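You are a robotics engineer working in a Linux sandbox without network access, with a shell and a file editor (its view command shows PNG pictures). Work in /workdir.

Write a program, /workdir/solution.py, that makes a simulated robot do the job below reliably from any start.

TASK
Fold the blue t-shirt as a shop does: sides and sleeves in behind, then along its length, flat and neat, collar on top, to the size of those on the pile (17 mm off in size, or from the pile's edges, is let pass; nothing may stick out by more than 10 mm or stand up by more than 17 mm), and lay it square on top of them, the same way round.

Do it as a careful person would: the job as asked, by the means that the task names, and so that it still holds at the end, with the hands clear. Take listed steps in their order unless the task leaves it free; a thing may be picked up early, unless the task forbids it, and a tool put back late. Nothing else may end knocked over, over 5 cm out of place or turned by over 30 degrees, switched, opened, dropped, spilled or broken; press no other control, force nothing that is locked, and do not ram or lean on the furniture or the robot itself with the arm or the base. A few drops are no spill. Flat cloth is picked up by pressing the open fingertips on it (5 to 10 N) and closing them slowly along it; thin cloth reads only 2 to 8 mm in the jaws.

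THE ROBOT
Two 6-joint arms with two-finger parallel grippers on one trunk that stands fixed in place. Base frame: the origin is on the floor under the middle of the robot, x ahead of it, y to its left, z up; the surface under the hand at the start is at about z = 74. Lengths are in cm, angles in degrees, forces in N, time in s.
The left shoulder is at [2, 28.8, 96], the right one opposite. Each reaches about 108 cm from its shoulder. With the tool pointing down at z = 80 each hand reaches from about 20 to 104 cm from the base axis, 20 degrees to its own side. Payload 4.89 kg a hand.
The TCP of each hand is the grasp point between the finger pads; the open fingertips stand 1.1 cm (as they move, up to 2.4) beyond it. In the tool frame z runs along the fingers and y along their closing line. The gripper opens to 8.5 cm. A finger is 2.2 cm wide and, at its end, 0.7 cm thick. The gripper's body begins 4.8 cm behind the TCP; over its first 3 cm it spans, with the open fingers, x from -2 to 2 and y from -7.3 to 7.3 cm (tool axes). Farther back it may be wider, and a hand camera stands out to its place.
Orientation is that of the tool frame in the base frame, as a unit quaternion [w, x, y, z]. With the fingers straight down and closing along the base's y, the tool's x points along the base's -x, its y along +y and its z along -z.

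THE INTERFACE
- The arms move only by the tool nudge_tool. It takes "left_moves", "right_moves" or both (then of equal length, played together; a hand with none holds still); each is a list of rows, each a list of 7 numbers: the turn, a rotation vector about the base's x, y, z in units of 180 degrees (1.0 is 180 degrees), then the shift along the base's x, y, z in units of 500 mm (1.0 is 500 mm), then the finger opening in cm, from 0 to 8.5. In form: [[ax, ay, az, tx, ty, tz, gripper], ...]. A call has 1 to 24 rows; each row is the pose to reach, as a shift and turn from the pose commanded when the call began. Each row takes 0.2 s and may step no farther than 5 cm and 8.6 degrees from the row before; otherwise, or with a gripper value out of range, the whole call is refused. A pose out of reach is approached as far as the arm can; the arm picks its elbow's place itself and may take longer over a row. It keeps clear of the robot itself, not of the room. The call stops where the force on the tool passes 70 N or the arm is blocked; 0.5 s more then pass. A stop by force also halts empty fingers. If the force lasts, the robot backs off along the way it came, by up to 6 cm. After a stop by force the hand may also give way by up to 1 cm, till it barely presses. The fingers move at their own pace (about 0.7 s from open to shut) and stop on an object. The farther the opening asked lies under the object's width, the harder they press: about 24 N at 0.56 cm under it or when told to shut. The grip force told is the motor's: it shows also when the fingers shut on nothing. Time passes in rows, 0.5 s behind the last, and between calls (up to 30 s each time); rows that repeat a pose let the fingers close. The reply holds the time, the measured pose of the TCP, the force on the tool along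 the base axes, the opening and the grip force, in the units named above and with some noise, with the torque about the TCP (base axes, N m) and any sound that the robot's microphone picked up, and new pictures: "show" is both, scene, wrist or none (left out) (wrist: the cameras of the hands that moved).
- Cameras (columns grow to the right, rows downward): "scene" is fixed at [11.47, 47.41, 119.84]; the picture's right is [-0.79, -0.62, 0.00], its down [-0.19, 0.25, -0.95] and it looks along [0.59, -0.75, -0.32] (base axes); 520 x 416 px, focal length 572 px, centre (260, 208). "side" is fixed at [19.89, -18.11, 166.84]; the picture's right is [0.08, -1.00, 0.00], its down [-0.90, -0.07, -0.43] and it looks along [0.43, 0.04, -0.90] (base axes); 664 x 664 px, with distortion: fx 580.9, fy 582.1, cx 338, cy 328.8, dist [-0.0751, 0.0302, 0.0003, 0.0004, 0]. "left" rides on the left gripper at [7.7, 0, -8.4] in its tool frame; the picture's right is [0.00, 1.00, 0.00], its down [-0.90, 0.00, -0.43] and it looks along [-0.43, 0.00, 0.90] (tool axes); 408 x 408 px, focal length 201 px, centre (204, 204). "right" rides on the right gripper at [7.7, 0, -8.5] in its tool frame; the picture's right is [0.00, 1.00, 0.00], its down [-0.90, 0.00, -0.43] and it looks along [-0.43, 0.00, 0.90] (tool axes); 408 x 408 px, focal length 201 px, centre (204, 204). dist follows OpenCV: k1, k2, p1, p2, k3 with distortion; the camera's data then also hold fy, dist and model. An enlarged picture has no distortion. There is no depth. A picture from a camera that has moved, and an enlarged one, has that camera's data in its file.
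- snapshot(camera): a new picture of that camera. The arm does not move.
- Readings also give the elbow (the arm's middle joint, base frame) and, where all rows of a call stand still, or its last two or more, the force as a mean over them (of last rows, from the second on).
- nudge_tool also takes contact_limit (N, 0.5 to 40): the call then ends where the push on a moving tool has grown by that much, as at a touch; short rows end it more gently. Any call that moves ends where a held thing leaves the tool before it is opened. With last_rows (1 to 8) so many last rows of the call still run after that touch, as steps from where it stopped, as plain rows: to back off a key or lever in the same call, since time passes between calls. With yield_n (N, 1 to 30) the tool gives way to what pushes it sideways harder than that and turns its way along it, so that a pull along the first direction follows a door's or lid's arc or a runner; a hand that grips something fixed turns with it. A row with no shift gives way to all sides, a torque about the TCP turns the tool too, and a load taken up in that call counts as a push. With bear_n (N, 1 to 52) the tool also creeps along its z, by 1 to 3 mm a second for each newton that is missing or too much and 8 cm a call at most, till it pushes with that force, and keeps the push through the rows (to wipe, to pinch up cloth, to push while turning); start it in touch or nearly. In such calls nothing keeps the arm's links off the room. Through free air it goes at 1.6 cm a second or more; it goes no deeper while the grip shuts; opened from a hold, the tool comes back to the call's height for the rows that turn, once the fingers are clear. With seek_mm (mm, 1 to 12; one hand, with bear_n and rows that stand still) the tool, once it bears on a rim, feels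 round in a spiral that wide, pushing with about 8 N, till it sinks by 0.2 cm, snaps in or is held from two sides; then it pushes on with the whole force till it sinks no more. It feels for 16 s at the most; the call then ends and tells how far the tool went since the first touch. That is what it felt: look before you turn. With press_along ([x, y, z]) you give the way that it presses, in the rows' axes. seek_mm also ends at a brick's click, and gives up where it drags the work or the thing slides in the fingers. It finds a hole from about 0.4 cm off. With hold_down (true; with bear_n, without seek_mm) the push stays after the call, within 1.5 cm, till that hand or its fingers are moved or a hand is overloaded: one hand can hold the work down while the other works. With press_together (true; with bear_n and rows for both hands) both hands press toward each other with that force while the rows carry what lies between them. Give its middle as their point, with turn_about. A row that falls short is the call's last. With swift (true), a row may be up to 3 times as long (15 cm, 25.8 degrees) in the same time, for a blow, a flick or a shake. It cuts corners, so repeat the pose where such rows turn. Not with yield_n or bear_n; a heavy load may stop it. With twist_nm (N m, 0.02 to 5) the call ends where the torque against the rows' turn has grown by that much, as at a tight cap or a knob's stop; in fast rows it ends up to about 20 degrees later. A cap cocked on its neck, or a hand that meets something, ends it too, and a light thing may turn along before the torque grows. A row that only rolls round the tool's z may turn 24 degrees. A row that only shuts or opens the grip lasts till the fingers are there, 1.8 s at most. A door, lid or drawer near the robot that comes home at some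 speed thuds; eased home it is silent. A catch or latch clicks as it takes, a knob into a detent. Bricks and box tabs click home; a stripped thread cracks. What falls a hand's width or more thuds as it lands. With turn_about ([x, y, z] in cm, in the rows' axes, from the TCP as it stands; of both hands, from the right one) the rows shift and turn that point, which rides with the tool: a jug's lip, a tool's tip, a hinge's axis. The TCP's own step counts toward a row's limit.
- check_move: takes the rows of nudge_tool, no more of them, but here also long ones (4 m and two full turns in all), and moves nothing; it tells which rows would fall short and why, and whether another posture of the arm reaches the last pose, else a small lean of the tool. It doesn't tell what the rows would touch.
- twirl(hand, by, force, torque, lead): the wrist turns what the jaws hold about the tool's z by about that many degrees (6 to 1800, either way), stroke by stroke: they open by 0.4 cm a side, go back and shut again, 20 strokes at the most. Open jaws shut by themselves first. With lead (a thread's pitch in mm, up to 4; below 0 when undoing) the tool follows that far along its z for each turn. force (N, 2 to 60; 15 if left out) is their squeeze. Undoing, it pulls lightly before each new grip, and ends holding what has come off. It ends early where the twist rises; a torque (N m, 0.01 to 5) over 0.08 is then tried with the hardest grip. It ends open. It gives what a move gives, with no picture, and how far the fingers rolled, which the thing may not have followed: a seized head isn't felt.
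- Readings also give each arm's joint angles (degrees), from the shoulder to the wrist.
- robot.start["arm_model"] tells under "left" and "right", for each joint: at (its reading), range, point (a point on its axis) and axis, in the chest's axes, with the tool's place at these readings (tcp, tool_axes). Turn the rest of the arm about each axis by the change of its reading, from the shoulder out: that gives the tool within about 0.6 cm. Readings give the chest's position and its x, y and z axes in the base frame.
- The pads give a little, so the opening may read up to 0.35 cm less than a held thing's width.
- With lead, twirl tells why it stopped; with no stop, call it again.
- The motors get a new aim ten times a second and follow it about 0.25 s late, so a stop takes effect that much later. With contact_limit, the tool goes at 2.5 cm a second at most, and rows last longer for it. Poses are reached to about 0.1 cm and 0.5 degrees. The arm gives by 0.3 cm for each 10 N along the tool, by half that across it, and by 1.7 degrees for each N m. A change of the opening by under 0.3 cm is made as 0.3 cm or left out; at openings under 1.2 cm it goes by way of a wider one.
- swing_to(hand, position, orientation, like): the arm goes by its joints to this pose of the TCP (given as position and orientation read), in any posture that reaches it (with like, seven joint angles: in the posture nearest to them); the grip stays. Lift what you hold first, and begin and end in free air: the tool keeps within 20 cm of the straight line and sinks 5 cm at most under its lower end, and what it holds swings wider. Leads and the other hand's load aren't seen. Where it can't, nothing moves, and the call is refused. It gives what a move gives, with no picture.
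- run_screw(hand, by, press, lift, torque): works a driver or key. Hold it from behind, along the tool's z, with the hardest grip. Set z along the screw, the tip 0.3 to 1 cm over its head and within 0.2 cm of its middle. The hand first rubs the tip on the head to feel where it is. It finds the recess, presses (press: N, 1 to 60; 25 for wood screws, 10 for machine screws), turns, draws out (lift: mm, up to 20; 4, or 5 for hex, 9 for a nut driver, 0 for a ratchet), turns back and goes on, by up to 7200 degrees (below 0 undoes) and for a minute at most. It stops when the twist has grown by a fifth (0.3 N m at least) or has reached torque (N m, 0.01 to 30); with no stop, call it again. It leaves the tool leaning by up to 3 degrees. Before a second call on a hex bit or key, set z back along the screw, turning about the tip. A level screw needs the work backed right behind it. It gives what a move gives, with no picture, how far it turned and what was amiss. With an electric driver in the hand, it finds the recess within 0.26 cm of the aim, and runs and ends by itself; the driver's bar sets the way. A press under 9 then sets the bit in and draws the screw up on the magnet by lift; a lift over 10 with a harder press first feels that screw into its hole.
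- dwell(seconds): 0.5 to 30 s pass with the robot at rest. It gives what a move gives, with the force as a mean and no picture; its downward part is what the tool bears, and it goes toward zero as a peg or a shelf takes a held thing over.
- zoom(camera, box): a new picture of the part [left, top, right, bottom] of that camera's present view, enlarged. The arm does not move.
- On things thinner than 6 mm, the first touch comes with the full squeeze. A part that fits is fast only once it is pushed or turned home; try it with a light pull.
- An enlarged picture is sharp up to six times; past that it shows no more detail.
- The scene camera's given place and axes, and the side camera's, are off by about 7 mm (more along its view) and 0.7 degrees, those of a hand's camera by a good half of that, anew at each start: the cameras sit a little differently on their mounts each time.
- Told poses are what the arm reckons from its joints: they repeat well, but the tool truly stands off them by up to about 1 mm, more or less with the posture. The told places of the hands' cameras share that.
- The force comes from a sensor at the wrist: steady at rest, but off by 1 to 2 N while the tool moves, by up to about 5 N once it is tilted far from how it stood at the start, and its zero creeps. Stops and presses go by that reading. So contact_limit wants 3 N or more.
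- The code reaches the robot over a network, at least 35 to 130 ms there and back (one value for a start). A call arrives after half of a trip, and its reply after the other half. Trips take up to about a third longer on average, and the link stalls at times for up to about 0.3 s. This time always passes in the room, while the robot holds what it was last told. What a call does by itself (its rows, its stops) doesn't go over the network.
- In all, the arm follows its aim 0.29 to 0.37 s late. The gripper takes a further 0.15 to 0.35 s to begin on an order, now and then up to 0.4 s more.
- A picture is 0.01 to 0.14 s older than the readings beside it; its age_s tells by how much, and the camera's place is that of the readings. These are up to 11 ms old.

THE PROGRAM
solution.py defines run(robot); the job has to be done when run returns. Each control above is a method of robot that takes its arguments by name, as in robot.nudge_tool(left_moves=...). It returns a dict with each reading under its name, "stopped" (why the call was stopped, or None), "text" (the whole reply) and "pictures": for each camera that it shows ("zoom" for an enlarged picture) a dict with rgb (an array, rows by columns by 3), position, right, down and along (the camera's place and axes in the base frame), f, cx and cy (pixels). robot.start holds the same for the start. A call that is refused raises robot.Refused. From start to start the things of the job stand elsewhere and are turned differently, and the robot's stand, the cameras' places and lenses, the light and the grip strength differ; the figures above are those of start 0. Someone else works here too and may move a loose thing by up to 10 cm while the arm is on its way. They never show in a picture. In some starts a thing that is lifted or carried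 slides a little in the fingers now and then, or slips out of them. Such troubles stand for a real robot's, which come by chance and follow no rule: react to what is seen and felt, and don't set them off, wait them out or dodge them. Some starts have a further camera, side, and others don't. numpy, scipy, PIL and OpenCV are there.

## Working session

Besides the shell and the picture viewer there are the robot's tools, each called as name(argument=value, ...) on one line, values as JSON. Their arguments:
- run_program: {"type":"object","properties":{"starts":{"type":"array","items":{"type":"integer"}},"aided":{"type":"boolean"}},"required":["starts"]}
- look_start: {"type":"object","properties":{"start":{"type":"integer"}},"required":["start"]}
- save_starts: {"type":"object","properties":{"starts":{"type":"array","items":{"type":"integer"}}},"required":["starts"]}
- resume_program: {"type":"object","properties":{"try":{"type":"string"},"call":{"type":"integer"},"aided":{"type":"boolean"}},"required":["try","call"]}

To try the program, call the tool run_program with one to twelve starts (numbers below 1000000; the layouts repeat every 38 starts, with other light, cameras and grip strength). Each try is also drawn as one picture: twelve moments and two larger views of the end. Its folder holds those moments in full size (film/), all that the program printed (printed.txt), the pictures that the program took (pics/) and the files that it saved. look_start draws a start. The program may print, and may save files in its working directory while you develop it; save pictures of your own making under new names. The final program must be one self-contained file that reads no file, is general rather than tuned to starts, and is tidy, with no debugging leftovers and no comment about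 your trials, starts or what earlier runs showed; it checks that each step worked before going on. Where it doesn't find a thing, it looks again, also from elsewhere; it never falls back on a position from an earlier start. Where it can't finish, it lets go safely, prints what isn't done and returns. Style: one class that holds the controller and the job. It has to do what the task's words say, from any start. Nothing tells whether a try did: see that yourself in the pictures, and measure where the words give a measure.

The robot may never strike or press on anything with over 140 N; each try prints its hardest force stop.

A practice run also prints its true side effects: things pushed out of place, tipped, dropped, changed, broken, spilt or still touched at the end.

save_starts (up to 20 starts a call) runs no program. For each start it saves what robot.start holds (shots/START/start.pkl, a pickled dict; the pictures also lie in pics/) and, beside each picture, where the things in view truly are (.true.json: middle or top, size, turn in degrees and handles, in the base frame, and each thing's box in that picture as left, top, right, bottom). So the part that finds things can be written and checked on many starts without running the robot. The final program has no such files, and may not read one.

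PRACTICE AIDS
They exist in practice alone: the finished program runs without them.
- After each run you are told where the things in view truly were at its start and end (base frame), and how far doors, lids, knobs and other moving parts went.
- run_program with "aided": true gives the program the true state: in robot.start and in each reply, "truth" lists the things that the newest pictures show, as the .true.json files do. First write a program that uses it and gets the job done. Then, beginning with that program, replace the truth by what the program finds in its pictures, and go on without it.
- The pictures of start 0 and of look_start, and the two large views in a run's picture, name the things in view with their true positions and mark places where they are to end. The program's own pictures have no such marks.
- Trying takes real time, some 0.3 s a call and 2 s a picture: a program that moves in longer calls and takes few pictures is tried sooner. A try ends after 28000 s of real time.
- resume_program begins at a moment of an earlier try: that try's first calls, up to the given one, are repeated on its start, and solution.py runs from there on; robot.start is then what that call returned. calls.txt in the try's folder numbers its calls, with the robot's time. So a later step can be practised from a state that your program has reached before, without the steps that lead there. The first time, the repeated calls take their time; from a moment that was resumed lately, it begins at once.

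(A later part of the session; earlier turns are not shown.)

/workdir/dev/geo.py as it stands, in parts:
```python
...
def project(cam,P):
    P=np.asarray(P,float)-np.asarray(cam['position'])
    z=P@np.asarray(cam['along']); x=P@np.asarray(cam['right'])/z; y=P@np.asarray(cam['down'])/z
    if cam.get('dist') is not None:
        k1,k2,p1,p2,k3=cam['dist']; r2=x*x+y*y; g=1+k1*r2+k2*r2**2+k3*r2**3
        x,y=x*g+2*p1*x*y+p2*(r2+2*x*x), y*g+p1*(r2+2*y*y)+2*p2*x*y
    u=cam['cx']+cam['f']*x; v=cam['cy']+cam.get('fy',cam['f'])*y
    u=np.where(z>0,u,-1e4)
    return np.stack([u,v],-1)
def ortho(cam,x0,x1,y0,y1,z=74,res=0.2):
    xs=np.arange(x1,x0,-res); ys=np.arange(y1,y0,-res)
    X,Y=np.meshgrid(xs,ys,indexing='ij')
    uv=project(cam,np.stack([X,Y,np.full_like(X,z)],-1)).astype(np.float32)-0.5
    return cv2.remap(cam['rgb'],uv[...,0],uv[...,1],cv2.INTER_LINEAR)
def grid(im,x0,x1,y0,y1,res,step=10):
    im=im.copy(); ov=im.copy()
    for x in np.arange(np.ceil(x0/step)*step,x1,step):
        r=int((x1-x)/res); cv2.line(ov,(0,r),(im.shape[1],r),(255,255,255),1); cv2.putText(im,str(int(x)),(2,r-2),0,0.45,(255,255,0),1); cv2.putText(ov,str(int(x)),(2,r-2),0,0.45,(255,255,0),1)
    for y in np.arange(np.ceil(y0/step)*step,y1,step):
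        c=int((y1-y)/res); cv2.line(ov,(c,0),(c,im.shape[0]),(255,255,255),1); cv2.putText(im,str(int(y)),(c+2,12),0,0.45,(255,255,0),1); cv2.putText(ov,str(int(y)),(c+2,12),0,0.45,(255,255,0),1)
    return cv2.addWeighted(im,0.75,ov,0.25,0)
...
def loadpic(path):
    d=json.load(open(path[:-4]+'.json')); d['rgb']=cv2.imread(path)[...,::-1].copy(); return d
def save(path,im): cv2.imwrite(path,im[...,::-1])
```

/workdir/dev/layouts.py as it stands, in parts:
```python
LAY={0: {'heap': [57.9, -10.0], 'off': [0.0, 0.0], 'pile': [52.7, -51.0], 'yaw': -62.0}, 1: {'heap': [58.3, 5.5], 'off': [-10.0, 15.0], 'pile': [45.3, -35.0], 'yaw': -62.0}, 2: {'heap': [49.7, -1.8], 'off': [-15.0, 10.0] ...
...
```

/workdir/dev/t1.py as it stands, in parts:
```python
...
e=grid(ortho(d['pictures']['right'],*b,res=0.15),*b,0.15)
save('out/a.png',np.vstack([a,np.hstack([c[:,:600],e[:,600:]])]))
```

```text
-11.3, 99.0], 'corners': [[33.5, -11.6, 87.0], [31.9, -16.5, 88.7], [67.4, -11.7, 86.9], [68.2, -6.1, 85.2]], 'top_z': 121.5, 'own_corners': [[35.7, -14.2, 119.6], [63.6, -8.2, 119.3], [67.7, -10.8, 85.8], [33.7, -14.8, 88.1]], 'lies_open': 0.13, 'neck': [50.8, -13.2, 78.6]}
[13] snap side real=620
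[14] lay t=48.8 real=665 stop=None | l [62.72, 36.51, 77.44] F[-2.1, -2.0, 0.6] w0.37 g30.2 | r [37.18, 31.06, 77.57] F[2.6, 0.3, 0.8] w0.31 g29.1
       {'centre': [53.1, 15.4, 74.8], 'corners': [[35.1, 31.0, 75.9], [34.8, 0.7, 74.7], [65.6, -0.5, 75.3], [65.1, 36.7, 75.0]], 'top_z': 77.6, 'own_corners': [[35.7, 30.8, 75.1], [63.7, 36.7, 75.0], [69.6, 12.9, 74.1], [34.6, 2.2, 74.9]], 'lies_open': 0.78, 'neck': [57.4, -4.7, 74.2]}
[15] open t=50.5 real=679 stop=None | l [62.72, 36.53, 77.41] F[-0.2, -0.5, -0.5] w3.03 g0.1 | r [37.18, 31.05, 77.53] F[0.6, -0.1, 0.2] w3.03 g0.0
       {'centre': [52.9, 15.3, 74.7], 'corners': [[35.3, 31.2, 74.7], [34.8, 0.7, 74.7], [65.6, -0.5, 75.3], [64.0, 36.9, 75.2]], 'top_z': 77.6, 'own_corners': [[35.5, 29.6, 75.5], [62.9, 35.6, 75.1], [69.7, 12.9, 74.1], [34.6, 2.2, 74.9]], 'lies_open': 0.78, 'neck': [57.4, -4.7, 74.2]}
[16] up t=51.4 real=687 stop=None | l [62.71, 36.68, 78.34] F[0.0, -0.3, 0.0] w3.03 g0.1 | r [37.16, 31.73, 81.58] F[0.1, 0.0, -0.2] w3.03 g0.0
       {'centre': [52.9, 15.3, 74.7], 'corners': [[35.2, 31.3, 74.6], [34.8, 0.7, 74.7], [65.6, -0.5, 75.3], [64.0, 37.0, 75.2]], 'top_z': 77.6, 'own_corners': [[35.5, 29.7, 75.5], [62.9, 35.4, 75.7], [69.7, 12.9, 74.1], [34.6, 2.2, 74.9]], 'lies_open': 0.78, 'neck': [57.4, -4.7, 74.2]}
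[17] away t=55.7 real=699 stop=None | l [49.54, 50.58, 93.92] F[-0.5, -0.5, -0.1] w3.03 g0.1 | r [50.3, 17.72, 97.03] F[0.4, -0.4, 0.2] w3.03 g0.0
       {'centre': [52.9, 15.3, 74.7], 'corners': [[35.2, 31.3, 75.5], [34.8, 0.7, 74.7], [65.6, -0.5, 75.3], [64.0, 37.1, 75.1]], 'top_z': 77.6, 'own_corners': [[35.5, 29.7, 75.5], [62.7, 35.3, 76.1], [69.7, 12.9, 74.1], [34.6, 2.2, 74.9]], 'lies_open': 0.78, 'neck': [57.4, -4.7, 74.2]}
[18] look t=59.5 real=703 stop=None | l [45.61, 11.73, 104.89] F[0.3, -0.1, -0.3] w8.47 g0.0 | r [40.29, -28.22, 102.08] F[0.4, -0.1, 0.6] w8.53 g0.0
       {'centre': [52.9, 15.3, 74.7], 'corners': [[35.2, 31.3, 75.5], [34.8, 0.7, 74.7], [65.6, -0.5, 75.3], [64.0, 37.1, 75.1]], 'top_z': 77.6, 'own_corners': [[35.5, 29.7, 75.5], [62.7, 35.3, 76.1], [69.7, 12.9, 74.1], [34.6, 2.2, 74.9]], 'lies_open': 0.78, 'neck': [57.4, -4.7, 74.2]}
[19] snap side real=705

start 29: the program ran to its end; ended at 52 s after 19 calls; force stops 1, the hardest at 70 N; side effects: none; picture: runs/005_start29/film.png
truly, at the start (base frame, cm): blue t-shirt middle [57.2, -6.5, 76.6], its own corners (two of the hem, then the upper outer ends) [[58.7, -7.7, 74.1], [57.4, -1.1, 74.1], [56.6, 3.0, 74.5], [61.0, -15.6, 74.1]], the middle of its top edge [61.1, 4.4, 74.1], 24% lying open; scrap tray middle [57.5, 34.0, 75.1], turned -94.0 degrees; folded yellow t-shirt middle [45.6, -44.4, 77.1], turned -75.0 degrees; worn drive wheel middle [40.5, 30.0, 74.8], turned -90.0 degrees; folded grey t-shirt middle [46.5, -43.2, 75.0], turned -78.0 degrees; new drive wheel middle [44.5, 37.0, 74.8], turned -90.0 degrees
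truly, at the end (base frame, cm): blue t-shirt middle [57.4, 17.9, 75.1], its own corners (two of the hem, then the upper outer ends) [[45.2, 25.4, 75.5], [66.4, 36.9, 75.6], [74.8, 11.5, 74.1], [38.2, 4.4, 74.6]], the middle of its top edge [61.9, -1.5, 74.6], 69% lying open; folded yellow t-shirt middle [45.6, -44.4, 77.1], turned -75.0 degrees; folded grey t-shirt middle [46.5, -43.2, 75.0], turned -78.0 degrees; worn drive wheel middle [40.5, 30.0, 74.8], turned -90.0 degrees
 -11.9, 99.2], 'corners': [[38.6, -16.7, 86.4], [40.8, -23.0, 90.6], [68.1, -9.0, 86.6], [66.8, -1.6, 84.0]], 'top_z': 121.2, 'own_corners': [[42.8, -19.1, 119.6], [66.2, -6.6, 116.8], [67.7, -8.1, 85.5], [40.5, -21.2, 87.4]], 'lies_open': 0.15, 'neck': [54.0, -13.4, 79.0]}
[13] snap side real=513
[14] lay t=41.3 real=571 stop=None | l [65.89, 40.47, 77.49] F[-1.7, -2.3, 1.2] w0.2 g37.6 | r [43.26, 26.16, 77.59] F[1.0, -0.2, 0.9] w0.32 g37.5
       {'centre': [57.2, 17.7, 75.1], 'corners': [[41.7, 27.7, 74.8], [38.1, 3.9, 74.5], [75.7, 10.3, 74.6], [66.7, 41.1, 75.0]], 'top_z': 79.1, 'own_corners': [[42.9, 25.9, 75.2], [66.2, 37.8, 75.4], [74.8, 11.4, 74.1], [38.1, 3.9, 74.5]], 'lies_open': 0.7, 'neck': [61.9, -1.6, 74.8]}
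[15] open t=42.8 real=588 stop=None | l [65.9, 40.48, 77.46] F[-0.4, -0.5, -0.6] w3.0 g0.0 | r [43.15, 26.12, 77.54] F[-0.5, -0.7, -0.2] w3.04 g0.0
       {'centre': [57.4, 17.9, 75.1], 'corners': [[42.9, 29.4, 75.7], [38.2, 4.4, 74.6], [75.7, 10.3, 74.6], [66.5, 40.6, 74.6]], 'top_z': 78.7, 'own_corners': [[44.5, 26.2, 75.3], [66.6, 36.8, 75.4], [74.8, 11.5, 74.1], [38.2, 4.4, 74.6]], 'lies_open': 0.69, 'neck': [61.9, -1.5, 74.6]}
[16] up t=44.1 real=601 stop=None | l [65.94, 42.5, 89.47] F[0.4, 0.0, -1.0] w3.0 g0.0 | r [43.21, 28.17, 89.55] F[0.0, -0.1, 0.0] w3.04 g0.1
       {'centre': [57.4, 17.9, 75.1], 'corners': [[43.0, 29.8, 75.8], [38.2, 4.4, 74.6], [75.7, 10.3, 74.6], [66.2, 40.8, 74.9]], 'top_z': 78.7, 'own_corners': [[45.2, 25.4, 75.5], [66.4, 36.9, 75.6], [74.8, 11.5, 74.1], [38.2, 4.4, 74.6]], 'lies_open': 0.69, 'neck': [61.9, -1.5, 74.6]}
[17] away t=48.2 real=607 stop=None | l [52.7, 56.49, 104.93] F[0.0, -0.3, -0.5] w3.0 g0.0 | r [56.52, 14.18, 105.04] F[-0.6, -0.3, -0.6] w3.04 g0.1
       {'centre': [57.4, 17.9, 75.1], 'corners': [[43.0, 29.8, 75.8], [38.2, 4.4, 74.6], [75.7, 10.3, 74.6], [66.2, 40.8, 74.9]], 'top_z': 78.7, 'own_corners': [[45.2, 25.4, 75.5], [66.4, 36.9, 75.6], [74.8, 11.5, 74.1], [38.2, 4.4, 74.6]], 'lies_open': 0.69, 'neck': [61.9, -1.5, 74.6]}
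[18] look t=51.9 real=612 stop=None | l [48.75, 17.66, 115.93] F[0.3, -0.2, -0.4] w8.52 g0.0 | r [46.45, -31.82, 109.99] F[-0.5, -0.1, -0.1] w8.48 g0.1
       {'centre': [57.4, 17.9, 75.1], 'corners': [[43.0, 29.8, 75.8], [38.2, 4.4, 74.6], [75.7, 10.3, 74.6], [66.2, 40.8, 74.9]], 'top_z': 78.7, 'own_corners': [[45.2, 25.4, 75.5], [66.4, 36.9, 75.6], [74.8, 11.5, 74.1], [38.2, 4.4, 74.6]], 'lies_open': 0.69, 'neck': [61.9, -1.5, 74.6]}
[19] snap side real=613

start 30: the program ran to its end; ended at 60 s after 19 calls; force stops 0; side effects: none; picture: runs/005_start30/film.png
truly, at the start (base frame, cm): blue t-shirt middle [57.7, -11.0, 76.6], its own corners (two of the hem, then the upper outer ends) [[59.5, -11.5, 74.1], [55.6, -6.1, 74.1], [53.0, -2.8, 74.5], [65.0, -17.6, 74.1]], the middle of its top edge [56.4, 0.4, 74.1], 24% lying open; folded yellow t-shirt middle [55.1, -45.8, 77.1], turned -121.0 degrees; folded grey t-shirt middle [55.9, -45.6, 75.0], turned -124.0 degrees; scrap tray middle [52.5, 34.0, 75.1], turned -94.0 degrees; worn drive wheel middle [35.5, 30.0, 74.8], turned -90.0 degrees; new drive wheel middle [39.5, 37.0, 74.8], turned -90.0 degrees
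truly, at the end (base frame, cm): blue t-shirt middle [52.7, -11.8, 74.8], its own corners (two of the hem, then the upper outer ends) [[61.9, -34.6, 75.9], [38.5, -18.8, 75.6], [45.0, 4.6, 75.4], [63.8, -13.9, 74.8]], the middle of its top edge [57.1, 7.4, 74.2], 65% lying open; folded yellow t-shirt middle [55.1, -45.8, 77.1], turned -121.0 degrees; folded grey t-shirt middle [55.9, -45.6, 75.0], turned -124.0 degrees
 99.4], 'corners': [[33.9, 23.7, 85.3], [57.3, 5.6, 84.9], [64.3, 9.1, 88.4], [39.8, 27.5, 87.1]], 'top_z': 121.1, 'own_corners': [[62.3, 9.8, 119.9], [37.6, 25.8, 119.1], [40.0, 26.9, 86.6], [62.6, 8.4, 87.6]], 'lies_open': 0.15, 'neck': [50.0, 18.3, 78.5]}
[13] snap side real=660
[14] lay t=51.2 real=701 stop=None | l [38.74, -20.67, 77.63] F[1.6, -0.9, 0.8] w0.2 g42.8 | r [60.64, -34.34, 77.38] F[0.5, 2.4, 1.2] w0.43 g12.4
       {'centre': [52.6, -11.8, 74.9], 'corners': [[38.3, -21.9, 74.2], [63.0, -35.8, 75.4], [59.1, 7.2, 74.2], [39.1, 6.4, 74.9]], 'top_z': 77.9, 'own_corners': [[62.3, -35.2, 75.4], [37.4, -19.2, 74.6], [45.0, 4.7, 75.4], [63.8, -13.9, 74.8]], 'lies_open': 0.64, 'neck': [57.1, 7.3, 74.2]}
[15] open t=52.7 real=710 stop=None | l [38.71, -20.67, 77.58] F[-0.1, 0.1, -0.1] w3.0 g0.2 | r [60.64, -34.34, 77.38] F[1.3, 1.4, 0.1] w3.04 g0.0
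       {'centre': [52.7, -11.7, 74.9], 'corners': [[39.9, -24.4, 74.5], [62.7, -35.4, 75.3], [59.1, 7.2, 74.2], [39.1, 6.4, 74.9]], 'top_z': 78.0, 'own_corners': [[62.1, -34.4, 75.9], [38.5, -18.4, 74.9], [45.0, 4.6, 75.4], [63.8, -13.9, 74.8]], 'lies_open': 0.65, 'neck': [57.1, 7.4, 74.2]}
[16] up t=54.1 real=716 stop=None | l [38.64, -22.67, 89.6] F[-0.1, 0.1, -0.4] w3.0 g0.0 | r [60.65, -36.33, 89.38] F[1.2, 1.1, -0.3] w3.04 g0.1
       {'centre': [52.7, -11.8, 74.8], 'corners': [[39.9, -24.6, 74.5], [62.6, -35.6, 75.2], [59.1, 7.2, 74.2], [39.1, 6.4, 74.9]], 'top_z': 78.0, 'own_corners': [[61.9, -34.6, 75.9], [38.5, -18.8, 75.6], [45.0, 4.6, 75.4], [63.8, -13.9, 74.8]], 'lies_open': 0.65, 'neck': [57.1, 7.4, 74.2]}
[17] away t=58.3 real=719 stop=None | l [51.32, -8.65, 105.04] F[0.3, -0.2, -0.6] w3.0 g0.0 | r [47.97, -50.33, 104.89] F[1.6, 0.8, 0.0] w3.04 g0.0
       {'centre': [52.7, -11.8, 74.8], 'corners': [[39.9, -24.6, 74.5], [62.6, -35.6, 75.2], [59.1, 7.2, 74.2], [39.1, 6.4, 74.9]], 'top_z': 78.0, 'own_corners': [[61.9, -34.6, 75.9], [38.5, -18.8, 75.6], [45.0, 4.6, 75.4], [63.8, -13.9, 74.8]], 'lies_open': 0.65, 'neck': [57.1, 7.4, 74.2]}
[18] look t=60.3 real=723 stop=None | l [47.34, 2.38, 116.05] F[0.3, 0.0, 0.0] w8.51 g0.1 | r [37.97, -46.34, 109.9] F[1.4, 0.3, -0.1] w8.51 g0.0
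       {'centre': [52.7, -11.8, 74.8], 'corners': [[39.9, -24.6, 74.5], [62.6, -35.6, 75.2], [59.1, 7.2, 74.2], [39.1, 6.4, 74.9]], 'top_z': 78.0, 'own_corners': [[61.9, -34.6, 75.9], [38.5, -18.8, 75.6], [45.0, 4.6, 75.4], [63.8, -13.9, 74.8]], 'lies_open': 0.65, 'neck': [57.1, 7.4, 74.2]}
[19] snap side real=724

start 31: the program ran to its end; ended at 56 s after 19 calls; force stops 2, the hardest at 111 N; side effects: none; picture: runs/005_start31/film.png
truly, at the start (base frame, cm): blue t-shirt middle [64.8, -7.1, 76.6], its own corners (two of the hem, then the upper outer ends) [[66.5, -7.7, 74.1], [63.0, -2.0, 74.1], [60.8, 1.5, 74.5], [71.5, -14.3, 74.1]], the middle of its top edge [64.5, 4.4, 74.1], 24% lying open; folded yellow t-shirt middle [64.8, -38.3, 77.1], turned -83.0 degrees; folded grey t-shirt middle [66.0, -37.4, 75.0], turned -86.0 degrees; worn drive wheel middle [45.5, 35.0, 74.8], turned -90.0 degrees; scrap tray middle [62.5, 39.0, 75.1], turned -94.0 degrees; new drive wheel middle [49.5, 42.0, 74.8], turned -90.0 degrees
truly, at the end (base frame, cm): blue t-shirt middle [61.2, -12.6, 75.4], its own corners (two of the hem, then the upper outer ends) [[70.2, -37.2, 78.7], [55.0, -17.5, 75.6], [54.6, 6.4, 75.7], [67.3, -15.6, 74.1]], the middle of its top edge [63.9, 5.6, 74.2], 50% lying open; folded yellow t-shirt middle [64.6, -38.9, 77.1], turned -85.0 degrees; folded grey t-shirt middle [65.8, -38.1, 75.0], turned -87.0 degrees
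d its limit at 70 N (the readings are from after the stop); the commanded pose is now the measured one | l [55.55, -18.04, 79.89] F[1.6, -2.5, -0.8] w0.35 g33.4 | r [68.8, -37.6, 80.74] F[-3.3, 6.0, 10.4] w0.48 g3.6
       {'centre': [61.3, -12.5, 75.7], 'corners': [[48.1, 5.4, 74.5], [69.7, -39.0, 79.2], [69.7, -39.0, 79.2], [66.3, 5.0, 74.9]], 'top_z': 80.0, 'own_corners': [[69.7, -38.6, 78.4], [54.6, -16.9, 76.6], [54.6, 6.4, 75.7], [67.3, -15.6, 74.1]], 'lies_open': 0.48, 'neck': [63.9, 5.6, 74.2]}
    ['stops so far: 2, the hardest at 111 N', 'stopped in row 19 (right hand): the force on the tool passed its limit at 70 N (the readings are from after the stop); the commanded pose is now the measured one']
[15] open t=49.5 real=677 stop=None | l [55.48, -17.94, 80.0] F[-0.1, 0.2, 0.2] w2.96 g0.1 | r [68.77, -37.49, 80.84] F[-0.1, -0.3, 0.0] w3.01 g0.0
       {'centre': [61.3, -12.5, 75.5], 'corners': [[48.1, 5.4, 74.5], [69.3, -38.0, 79.8], [70.5, -37.7, 78.6], [66.3, 5.0, 74.9]], 'top_z': 79.9, 'own_corners': [[70.5, -37.7, 78.6], [55.1, -17.4, 75.6], [54.6, 6.4, 75.7], [67.3, -15.6, 74.1]], 'lies_open': 0.5, 'neck': [63.9, 5.6, 74.2]}
[16] up t=50.8 real=687 stop=None | l [55.58, -19.93, 91.99] F[0.0, -0.2, -0.3] w2.96 g0.0 | r [68.73, -39.53, 92.47] F[0.2, -0.2, -0.4] w3.01 g0.1
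       {'centre': [61.2, -12.6, 75.4], 'corners': [[48.1, 5.4, 74.5], [69.1, -37.6, 79.8], [70.2, -37.2, 78.7], [66.3, 5.0, 74.9]], 'top_z': 79.9, 'own_corners': [[70.2, -37.2, 78.7], [55.0, -17.5, 75.6], [54.6, 6.4, 75.7], [67.3, -15.6, 74.1]], 'lies_open': 0.5, 'neck': [63.9, 5.6, 74.2]}
[17] away t=53.5 real=689 stop=None | l [62.17, -15.7, 105.02] F[-0.2, -0.4, -0.1] w2.96 g0.1 | r [62.1, -43.76, 104.72] F[-0.3, 0.0, 0.0] w3.01 g0.0
       {'centre': [61.2, -12.6, 75.4], 'corners': [[48.1, 5.4, 74.5], [69.1, -37.6, 79.8], [70.2, -37.2, 78.7], [66.3, 5.0, 74.9]], 'top_z': 79.9, 'own_corners': [[70.2, -37.2, 78.7], [55.0, -17.5, 75.6], [54.6, 6.4, 75.7], [67.3, -15.6, 74.1]], 'lies_open': 0.5, 'neck': [63.9, 5.6, 74.2]}
[18] look t=56.1 real=692 stop=None | l [55.94, 8.1, 116.07] F[0.1, -0.3, 0.0] w8.51 g0.1 | r [50.01, -27.05, 109.64] F[0.1, -0.3, 0.2] w8.51 g0.1
       {'centre': [61.2, -12.6, 75.4], 'corners': [[48.1, 5.4, 74.5], [69.1, -37.6, 79.8], [70.2, -37.2, 78.7], [66.3, 5.0, 74.9]], 'top_z': 79.9, 'own_corners': [[70.2, -37.2, 78.7], [55.0, -17.5, 75.6], [54.6, 6.4, 75.7], [67.3, -15.6, 74.1]], 'lies_open': 0.5, 'neck': [63.9, 5.6, 74.2]}
[19] snap side real=693

start 33: the program ran to its end; ended at 50 s after 19 calls; force stops 1, the hardest at 70 N; side effects: none; picture: runs/005_start33/film.png
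truly, at the start (base frame, cm): blue t-shirt middle [55.3, 1.3, 76.6], its own corners (two of the hem, then the upper outer ends) [[57.2, 1.0, 74.1], [52.7, 5.9, 74.1], [49.8, 9.0, 74.5], [63.3, -4.5, 74.1]], the middle of its top edge [52.9, 12.5, 74.1], 24% lying open; folded yellow t-shirt middle [52.5, -30.7, 77.1], turned -72.0 degrees; scrap tray middle [52.5, 39.0, 75.1], turned -94.0 degrees; folded grey t-shirt middle [53.4, -29.6, 75.0], turned -74.0 degrees; extruder leaflet middle [72.9, 55.0, 87.3], turned -90.0 degrees; worn drive wheel middle [35.5, 35.0, 74.8], turned -90.0 degrees; new drive wheel middle [39.5, 42.0, 74.8], turned -90.0 degrees
truly, at the end (base frame, cm): blue t-shirt middle [53.4, -6.9, 75.3], its own corners (two of the hem, then the upper outer ends) [[62.3, -31.0, 79.2], [40.4, -13.2, 75.5], [42.2, 13.3, 74.7], [61.3, -11.1, 75.0]], the middle of its top edge [56.8, 10.6, 74.2], 61% lying open; folded yellow t-shirt middle [52.1, -31.8, 77.1], turned -79.0 degrees; folded grey t-shirt middle [53.0, -30.6, 75.0], turned -80.0 degrees
(the readings are from after the stop); the commanded pose is now the measured one | l [39.98, -13.66, 79.26] F[1.5, 0.7, 1.1] w0.36 g25.4 | r [60.66, -30.83, 80.74] F[6.0, 4.4, 23.1] w0.32 g31.5
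       {'centre': [53.3, -6.7, 75.4], 'corners': [[38.5, 10.8, 74.5], [37.6, -12.9, 76.0], [62.1, -32.1, 79.4], [58.6, 10.4, 74.4]], 'top_z': 80.0, 'own_corners': [[61.8, -31.7, 78.8], [39.1, -12.7, 76.8], [42.2, 13.5, 74.7], [61.3, -11.1, 75.0]], 'lies_open': 0.59, 'neck': [56.8, 10.6, 74.2]}
    ['stops so far: 1, the hardest at 70 N', 'stopped in row 19 (right hand): the force on the tool passed its limit at 70 N (the readings are from after the stop); the commanded pose is now the measured one']
[15] open t=43.6 real=602 stop=None | l [40.02, -13.54, 79.26] F[0.0, 0.3, -0.2] w2.95 g0.0 | r [60.7, -30.92, 80.8] F[0.0, -0.1, -0.6] w3.04 g0.1
       {'centre': [53.4, -6.9, 75.3], 'corners': [[38.5, 10.7, 74.5], [37.7, -14.7, 75.0], [62.3, -31.6, 79.1], [58.6, 10.4, 74.4]], 'top_z': 79.6, 'own_corners': [[62.6, -30.8, 78.9], [40.4, -13.2, 75.5], [42.2, 13.3, 74.7], [61.3, -11.1, 75.0]], 'lies_open': 0.61, 'neck': [56.8, 10.6, 74.2]}
[16] up t=45.0 real=614 stop=None | l [40.02, -15.51, 91.24] F[-0.1, 0.3, 0.0] w2.95 g0.1 | r [60.43, -32.88, 92.11] F[-0.1, 0.2, -0.2] w3.04 g0.0
       {'centre': [53.4, -6.9, 75.3], 'corners': [[38.5, 10.7, 74.5], [37.7, -14.7, 74.9], [62.0, -31.8, 79.1], [58.6, 10.4, 74.4]], 'top_z': 79.8, 'own_corners': [[62.3, -31.0, 79.2], [40.4, -13.2, 75.5], [42.2, 13.3, 74.7], [61.3, -11.1, 75.0]], 'lies_open': 0.61, 'neck': [56.8, 10.6, 74.2]}
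[17] away t=48.2 real=616 stop=None | l [50.36, -10.06, 104.99] F[-0.4, 0.4, -0.1] w2.95 g0.0 | r [50.13, -38.33, 104.39] F[-0.2, 0.1, -0.4] w3.04 g0.1
       {'centre': [53.4, -6.9, 75.3], 'corners': [[38.5, 10.7, 74.5], [37.7, -14.7, 74.9], [62.0, -31.8, 79.1], [58.6, 10.4, 74.4]], 'top_z': 79.8, 'own_corners': [[62.3, -31.0, 79.2], [40.4, -13.2, 75.5], [42.2, 13.3, 74.7], [61.3, -11.1, 75.0]], 'lies_open': 0.61, 'neck': [56.8, 10.6, 74.2]}
[18] look t=50.2 real=619 stop=None | l [46.01, 8.12, 115.97] F[0.5, 0.5, -0.3] w8.52 g0.1 | r [39.72, -27.05, 109.37] F[-0.3, -0.2, 0.0] w8.52 g0.1
       {'centre': [53.4, -6.9, 75.3], 'corners': [[38.5, 10.7, 74.5], [37.7, -14.7, 74.9], [62.0, -31.8, 79.1], [58.6, 10.4, 74.4]], 'top_z': 79.8, 'own_corners': [[62.3, -31.0, 79.2], [40.4, -13.2, 75.5], [42.2, 13.3, 74.7], [61.3, -11.1, 75.0]], 'lies_open': 0.61, 'neck': [56.8, 10.6, 74.2]}
[19] snap side real=621

start 35: the program ran to its end; ended at 62 s after 19 calls; force stops 1, the hardest at 104 N; side effects: none; picture: runs/005_start35/film.png
truly, at the start (base frame, cm): blue t-shirt middle [65.0, -8.0, 76.6], its own corners (two of the hem, then the upper outer ends) [[66.7, -8.8, 74.1], [63.5, -2.9, 74.1], [61.5, 0.8, 74.5], [71.3, -15.6, 74.1]], the middle of its top edge [65.4, 3.5, 74.1], 24% lying open; folded yellow t-shirt middle [56.3, -36.0, 77.1], turned -74.0 degrees; folded grey t-shirt middle [57.2, -34.8, 75.0], turned -76.0 degrees; worn drive wheel middle [45.5, 35.0, 74.8], turned -90.0 degrees; new drive wheel middle [49.5, 42.0, 74.8], turned -90.0 degrees; scrap tray middle [62.5, 39.0, 75.1], turned -94.0 degrees
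truly, at the end (base frame, cm): blue t-shirt middle [66.4, -17.7, 75.3], its own corners (two of the hem, then the upper outer ends) [[71.1, -44.3, 75.7], [57.9, -20.0, 76.3], [61.8, 1.4, 75.7], [71.0, -23.0, 74.1]], the middle of its top edge [69.1, -2.0, 74.2], 47% lying open; folded yellow t-shirt middle [54.8, -37.7, 77.1], turned -87.0 degrees; folded grey t-shirt middle [56.6, -36.1, 75.0], turned -85.0 degrees
.9, 5.8] w0.35 g7.9
       {'centre': [66.1, -17.8, 75.2], 'corners': [[70.7, -46.2, 74.2], [70.7, -46.2, 74.2], [71.4, -2.5, 74.2], [57.2, 3.1, 74.9]], 'top_z': 78.7, 'own_corners': [[70.6, -45.3, 74.2], [56.7, -19.9, 74.7], [61.8, 1.4, 75.8], [71.0, -23.0, 74.1]], 'lies_open': 0.47, 'neck': [69.1, -2.0, 74.3]}
[15] open t=54.8 real=706 stop=None | l [57.24, -21.28, 77.19] F[0.2, 0.1, 1.1] w3.01 g0.1 | r [69.7, -44.2, 76.68] F[-0.2, 0.2, 0.2] w3.04 g0.1
       {'centre': [66.4, -17.6, 75.2], 'corners': [[57.2, 3.1, 74.9], [70.5, -44.6, 75.3], [71.2, -44.1, 74.8], [67.4, 0.6, 75.7]], 'top_z': 78.7, 'own_corners': [[71.2, -44.1, 74.8], [57.8, -19.5, 74.9], [61.8, 1.4, 75.7], [71.0, -23.0, 74.1]], 'lies_open': 0.46, 'neck': [69.1, -2.0, 74.2]}
[16] up t=56.1 real=713 stop=None | l [57.19, -23.1, 88.47] F[0.1, 1.0, -0.7] w3.01 g0.1 | r [69.78, -46.27, 88.31] F[-0.6, -0.2, -0.2] w3.04 g0.1
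       {'centre': [66.4, -17.7, 75.3], 'corners': [[70.1, -44.7, 75.5], [71.1, -44.3, 75.6], [71.4, -2.5, 74.2], [57.2, 3.1, 74.9]], 'top_z': 78.7, 'own_corners': [[71.1, -44.3, 75.6], [57.9, -20.0, 76.3], [61.8, 1.4, 75.7], [71.0, -23.0, 74.1]], 'lies_open': 0.47, 'neck': [69.1, -2.0, 74.2]}
[17] away t=58.4 real=717 stop=stopped in row 9 (right hand): the arm was blocked (forearm on something outside); the commanded pose is now the measured one | l [62.32, -17.72, 94.32] F[0.3, 0.6, -0.2] w3.01 g0.1 | r [64.78, -50.83, 93.89] F[0.2, -0.4, -0.2] w3.04 g0.1
       {'centre': [66.4, -17.7, 75.3], 'corners': [[70.1, -44.7, 75.5], [71.1, -44.3, 75.7], [71.4, -2.5, 74.2], [57.2, 3.1, 74.9]], 'top_z': 78.7, 'own_corners': [[71.1, -44.3, 75.7], [57.9, -20.0, 76.3], [61.8, 1.4, 75.7], [71.0, -23.0, 74.1]], 'lies_open': 0.47, 'neck': [69.1, -2.0, 74.2]}
    ['the right forearm leant on something, up to 50 N', 'hardest press of base, trunk or arm so far: 46 N', 'stops so far: 2, the hardest at 104 N', 'stopped in row 9 (right hand): the arm was blocked (forearm on something outside); the commanded pose is now the measured one']
[18] look t=61.4 real=720 stop=None | l [55.89, 7.92, 115.98] F[0.7, 0.4, -0.5] w8.5 g0.0 | r [49.93, -27.22, 109.97] F[0.0, -0.2, 0.5] w8.5 g0.0
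       {'centre': [66.4, -17.7, 75.3], 'corners': [[70.1, -44.7, 75.5], [71.1, -44.3, 75.7], [71.4, -2.5, 74.2], [57.2, 3.1, 74.9]], 'top_z': 78.7, 'own_corners': [[71.1, -44.3, 75.7], [57.9, -20.0, 76.3], [61.8, 1.4, 75.7], [71.0, -23.0, 74.1]], 'lies_open': 0.47, 'neck': [69.1, -2.0, 74.2]}
[19] snap side real=721
```

```bash
cd /workdir; ls runs
```

```text
003_start0
004_start0
004_start1
004_start13
005_start11
005_start12
005_start13
005_start17
005_start2
005_start20
005_start29
005_start30
005_start31
005_start33
005_start35
005_start4
```

```bash
cd /workdir; for s in 2 4 11 12 13 17 20 29 30 31 33 35; do echo "== $s $(grep -h '^span' runs/005_start$s/printed.txt)"; grep -E '^\[.*(pinch|passed its)' runs/005_start$s/printed.txt | sed -E 's/real=[0-9]+//; s/stop=None//; s/stopped in row ([0-9]+) \((\w+) hand\).*measured one/STOP \1 \2/; s/F\[[^]]*, ([^],]*)\]/Fz\1/g; s/\[[-0-9.]+, [-0-9.]+, ([0-9.]+)\]/z\1/g' | cut -c1-130; done; grep -A1 '^\[1\]' runs/005_start2/printed.txt | head -1 | cut -c1-40; grep "'rgb'" runs/005_start2/printed.txt | cut -c1-600 | grep -o "'f'.*"
cat > dev/t2.py <<'E'
import sys; sys.path.insert(0,'dev')
from geo import *
exec(open('dev/layouts.py').read())
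ims=[]
for k in (0,1):
  for s in [2,4,11,12,13,17,20,29,30,31,33,35]:
    fs=sorted(glob.glob(f'runs/005_start{s}/pics/*_left.png'))
    fs=[f for f in fs if json.load(open(f[:-4]+'.json'))['position'][2]>110 and '000_' not in f and abs(json.load(open(f[:-4]+'.json'))['right'][1])>0.95]
    ox,oy=LAY[s]['off']; b=(28+ox,92+ox,-34+oy,30+oy)
    im=ortho(loadpic(fs[0 if k==0 else -1]),*b,res=0.2); cv2.putText(im,str(s),(4,20),0,0.7,(255,255,0),2); ims.append(im[:320,:320])
save('out/a.png',np.vstack([np.hstack(ims[i:i+6]) for i in range(0,24,6)]))
E
python3 dev/t2.py
```

```text
== 2 span 25.551174141318832 28.171873856748544
[2] pinch t=12.8   | l z76.6 Fz6.0 w0.58 g4.5 | r z76.82 Fz6.9 w0.72 g5.8
[9] pinch t=38.6   | l z76.59 Fz7.6 w0.32 g28.0 | r z76.62 Fz5.5 w0.5 g5.7
== 4 span 23.733708096292073 26.092601590737697
[2] pinch t=6.2   | l z76.66 Fz8.1 w0.4 g21.8 | r z76.79 Fz7.8 w0.35 g22.2
[4] lay t=12.8  stop=STOP 16 right | l z76.58 Fz13.3 w0.4 g21.9 | r z76.86 Fz2.4 w0.35 g21.6
[9] pinch t=30.8   | l z76.78 Fz6.3 w0.48 g4.8 | r z76.65 Fz6.8 w0.35 g21.5
== 11 span 24.950064128174102 28.471648907800873
[2] pinch t=8.8   | l z76.67 Fz9.1 w0.4 g41.0 | r z76.87 Fz6.9 w0.4 g40.7
[9] pinch t=36.1   | l z76.68 Fz6.6 w0.44 g6.6 | r z76.64 Fz5.7 w0.4 g12.3
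== 12 span 22.879200160844785 25.775469778646045
[2] pinch t=11.5   | l z76.65 Fz7.2 w0.4 g27.9 | r z76.77 Fz6.6 w0.47 g5.4
[9] pinch t=37.9   | l z76.64 Fz7.1 w0.5 g4.3 | r z76.61 Fz8.0 w0.4 g27.5
== 13 span 24.705815104950492 27.042207915016423
[2] pinch t=7.3   | l z76.69 Fz6.8 w0.4 g29.9 | r z76.92 Fz7.2 w0.44 g29.7
[4] lay t=14.2  stop=STOP 17 right | l z76.77 Fz3.5 w0.4 g29.8 | r z76.88 Fz9.3 w0.4 g29.8
[9] pinch t=27.9   | l z76.7 Fz7.0 w0.24 g29.8 | r z76.7 Fz7.0 w0.28 g29.3
== 17 span 24.014903705824015 26.406659698310307
[2] pinch t=12.2   | l z76.64 Fz7.0 w0.46 g23.9 | r z76.81 Fz7.5 w0.49 g6.4
[9] pinch t=39.8   | l z76.89 Fz6.1 w0.3 g24.0 | r z76.63 Fz6.5 w0.46 g8.4
== 20 span 23.777474634620052 26.380254799392123
[2] pinch t=11.7   | l z76.59 Fz6.0 w0.51 g5.4 | r z76.86 Fz7.5 w0.61 g8.6
[9] pinch t=36.9   | l z76.65 Fz6.1 w0.61 g4.7 | r z76.64 Fz7.5 w0.48 g3.1
== 29 span 24.18281621317087 26.508061305429315
[2] pinch t=7.6   | l z76.6 Fz5.8 w0.4 g38.0 | r z76.68 Fz6.9 w0.32 g38.0
[8] above t=26.5  stop=STOP 15 right | l z78.33 Fz-1.0 w3.56 g0.1 | r z76.39 Fz3.0 w3.88 g0.1
[9] pinch t=30.2   | l z76.84 Fz6.4 w0.2 g37.7 | r z76.53 Fz7.2 w0.36 g38.0
== 30 span 23.434577017731726 25.29354535264476
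[2] pinch t=12.1   | l z76.65 Fz6.3 w0.49 g12.8 | r z76.83 Fz7.2 w0.4 g43.0
[9] pinch t=39.0   | l z76.81 Fz6.7 w0.33 g5.9 | r z76.64 Fz8.1 w0.49 g13.5
== 31 span 20.910234336324404 22.800129786875647
[2] pinch t=11.5   | l z76.59 Fz8.0 w0.56 g4.2 | r z76.8 Fz6.7 w0.51 g5.8
[4] lay t=18.2  stop=STOP 16 right | l z76.86 Fz2.2 w0.35 g33.9 | r z76.88 Fz3.0 w0.32 g31.0
[9] pinch t=36.6   | l z76.69 Fz6.9 w0.35 g34.4 | r z76.62 Fz7.3 w0.56 g6.5
[14] lay t=46.8  stop=STOP 19 right | l z79.89 Fz-0.8 w0.35 g33.4 | r z80.74 Fz10.4 w0.48 g3.6
== 33 span 24.42253262870172 27.03913480986745
[2] pinch t=7.8   | l z76.65 Fz6.7 w0.43 g31.5 | r z76.8 Fz6.7 w0.43 g31.8
[9] pinch t=29.2   | l z76.62 Fz7.1 w0.36 g25.4 | r z76.62 Fz7.3 w0.36 g31.5
[14] lay t=40.9  stop=STOP 19 right | l z79.26 Fz1.1 w0.36 g25.4 | r z80.74 Fz23.1 w0.32 g31.5
== 35 span 23.952713833718303 26.50727476246013
[2] pinch t=12.9   | l z76.63 Fz5.8 w0.49 g10.3 | r z76.75 Fz7.4 w0.45 g8.2
[4] lay t=19.6  stop=STOP 16 right | l z76.81 Fz1.5 w0.45 g10.0 | r z76.8 Fz3.1 w0.35 g14.2
[9] pinch t=41.4   | l z76.65 Fz6.8 w0.38 g11.4 | r z76.6 Fz6.9 w0.38 g9.7
[1] above t=4.1 real=12 stop=None | l [4
'f': 201.0, 'cx': 204.0, 'cy': 204.0, 'age_s': 0.042, 'rgb': (408, 408, 3)}
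'f': 315.4, 'cx': 204.0, 'cy': 320.1, 'age_s': 0.035, 'rgb': (408, 408, 3)}
```

View /workdir/out/a.png

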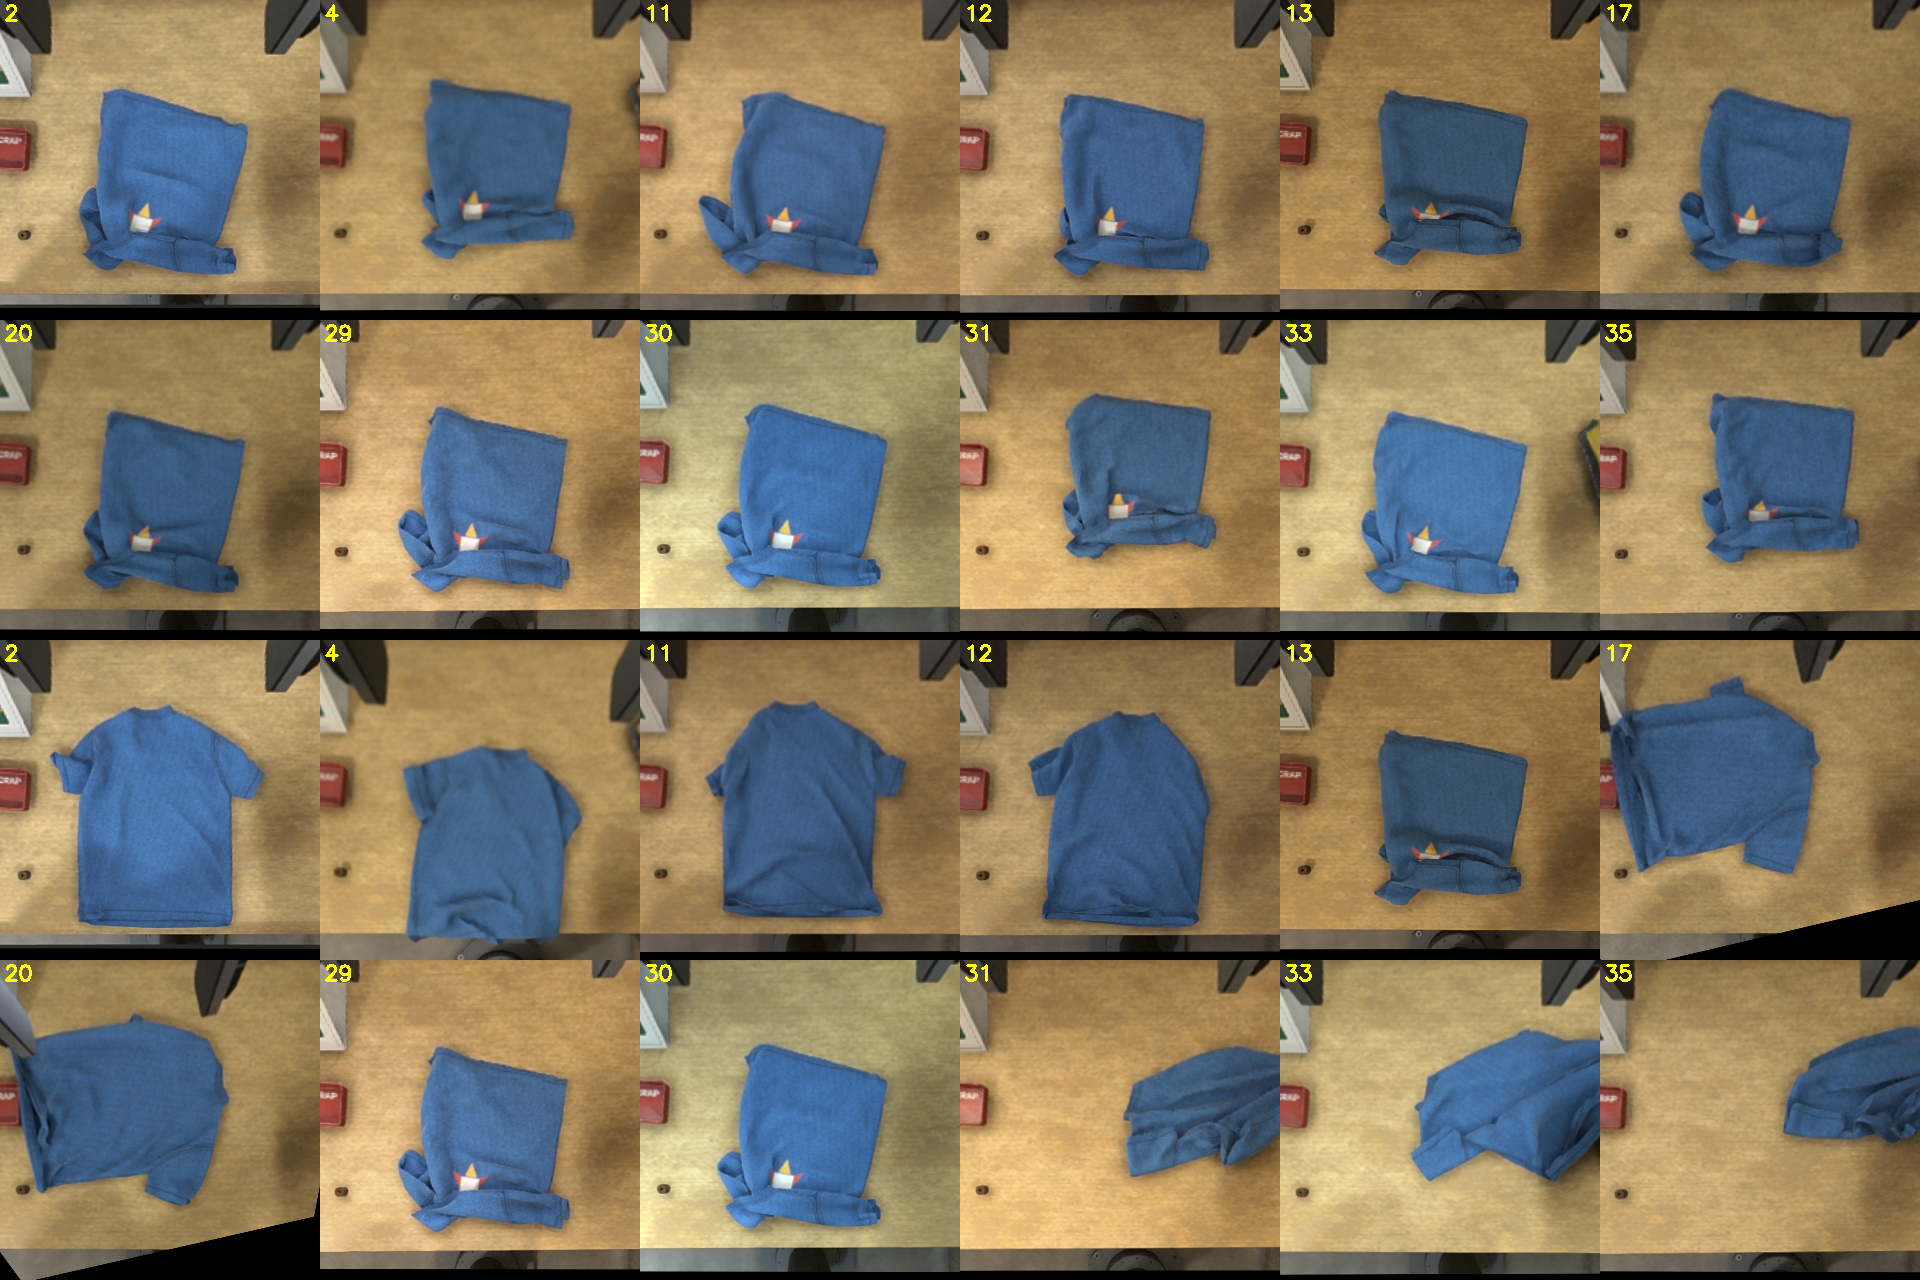

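```bash
cd /workdir; cat > dev/base.py <<'E'
import time, math, pickle
import numpy as np, cv2
from scipy.spatial.transform import Rotation as Rot
HANDS=('left','right')
DOWN=Rot.from_quat([0,1,0,0])
def unit(v): v=np.array(v,float); return v/np.linalg.norm(v)
def dirv(a): return np.array([np.cos(np.radians(a)),np.sin(np.radians(a)),0])
def ang(v): return np.degrees(np.arctan2(v[1],v[0]))
def at(p,z): return np.array([p[0],p[1],z],float)
Z=np.array([0,0,1.])
def down(yaw=0.0,tilt=0,toward=0):
    """fingers point toward the heading `toward` by tilt degrees"""
    r=Rot.from_euler('z',yaw,degrees=True)*DOWN
    return Rot.from_rotvec(np.radians(tilt)*dirv(toward-90))*r
LOG=open('log.txt','w')
def say(*a): print(*a,file=LOG,flush=True)
def shirt(rep):
    L=[t for t in rep.get('truth') or [] if t['name']=='blue t-shirt']; return L[0] if L else None
class B:
    def __init__(s,robot):
        s.r=robot; s.last=robot.start; s.t0=time.time(); s.n=0
        s.pos={};s.rot={};s.grip={}
        for h in HANDS:
            s.sync(h); s.grip[h]=min(8.5,s.last[h+'_grip_width'])
            if s.last[h+'_grasp_force']>2: s.grip[h]=0.0
    def sync(s,h):
        s.pos[h]=np.array(s.last[h+'_position'],float); q=s.last[h+'_orientation']; s.rot[h]=Rot.from_quat([q[1],q[2],q[3],q[0]])
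    def log(s,tag,hands=HANDS):
        L=s.last
        say(f"[{s.n}] {tag} t={L['time']:.1f}", *[f"| {h[0]} {np.round(L[h+'_position'],1).tolist()} F{L[h+'_contact_force']} w{L[h+'_grip_width']} g{L[h+'_grasp_force']}" for h in hands])
        x=[l for l in L['text'].split('\n') if not l.startswith(('left_','right_','chest','time','left joints','right joints'))]
        if x: say('    !',x)
        t=shirt(L)
        if t: say('    T',t['own_corners'],t['neck'],t['top_z'],t['lies_open'])
    def rows(s,seq,tag='',**kw):
        n=max(len(v) for v in seq.values())
        for i in range(0,n,24):
            args={}
            for h,v in seq.items():
                v=(v+[v[-1]]*n)[:n][i:i+24]
                args[h+'_moves']=[[*((R*s.rot[h].inv()).as_rotvec()/np.pi).tolist(),*((np.asarray(p)-s.pos[h])/50).tolist(),float(g)] for p,R,g in v]
                s.pos[h],s.rot[h],s.grip[h]=np.array(v[-1][0],float),v[-1][1],v[-1][2]
            k=dict(kw)
            if i+24<n: k.pop('show',None)
            s.last=s.r.nudge_tool(**args,**k); s.n+=1; s.log(tag,list(seq))
            for h in seq:
                if s.last['stopped'] or 'bear_n' in kw or 'contact_limit' in kw or np.linalg.norm(s.pos[h]-s.last[h+'_position'])>0.8: s.sync(h)
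            if s.last['stopped']: return
    def move(s,tag='',step=4.5,turn=8,hold=0,**kw):
        W={h:kw.pop(h) for h in HANDS if h in kw}
        W={h:(w if isinstance(w,list) else [w]) for h,w in W.items()}
        m=max(len(w) for w in W.values())
        seq={h:[] for h in W}; cur={h:(s.pos[h],s.rot[h],s.grip[h]) for h in W}
        for k in range(m):
            nxt={}
            for h,w in W.items():
                p,R,g=w[min(k,len(w)-1)]
                nxt[h]=(cur[h][0] if p is None else np.array(p,float),cur[h][1] if R is None else R,cur[h][2] if g is None else g)
            n=max(max(1,math.ceil(np.linalg.norm(nxt[h][0]-cur[h][0])/step),math.ceil(np.degrees((nxt[h][1]*cur[h][1].inv()).magnitude())/turn)) for h in W)
            for h in W:
                rv=(nxt[h][1]*cur[h][1].inv()).as_rotvec()
                for i in range(1,n+1):
                    seq[h].append((cur[h][0]+(nxt[h][0]-cur[h][0])*i/n,Rot.from_rotvec(rv*i/n)*cur[h][1],nxt[h][2]))
            cur=nxt
        for h in W: seq[h]+= [seq[h][-1]]*hold
        s.rows(seq,tag,**kw)
    def pinch(s,hands=HANDS,f=7,**kw):
        s.rows({h:[(s.pos[h],s.rot[h],g) for g in [s.grip[h]]*2+[0,0,0]] for h in hands},'pinch',bear_n=f,**kw)
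    def snap(s,cam):
        r=s.r.snapshot(camera=cam); s.n+=1
        return r['pictures'][cam]
E
cat > dev/top.py <<'E'
import sys; sys.path.insert(0,'/workdir/dev')
from geo import *
# usage: top.py out x0 x1 y0 y1 z res cols files
a=sys.argv; b=list(map(float,a[2:6])); z=float(a[6]); res=float(a[7]); cols=int(a[8]); ims=[]
for f in a[9:]:
    im=grid(ortho(loadpic(f),*b,z=z,res=res),*b,res,5); cv2.putText(im,f.split('/')[1][-11:]+' '+f.split('/')[-1][:-4],(30,im.shape[0]-6),0,0.45,(255,255,0),1); ims.append(im)
while len(ims)%cols: ims.append(0*ims[0])
save(a[1],np.vstack([np.hstack(ims[i:i+cols]) for i in range(0,len(ims),cols)]))
E
ls runs/005_start2/pics/*left.png | tail -1; tail -3 runs/005_start2/calls.txt; python3 dev/top.py out/a.png 15 70 -20 36 74.4 0.07 1 $(ls runs/005_start2/pics/*left.png | tail -1)
```

```text
runs/005_start2/pics/024_left.png
19 55.9 s nudge_tool
20 58.6 s nudge_tool
21 58.8 s snapshot
```

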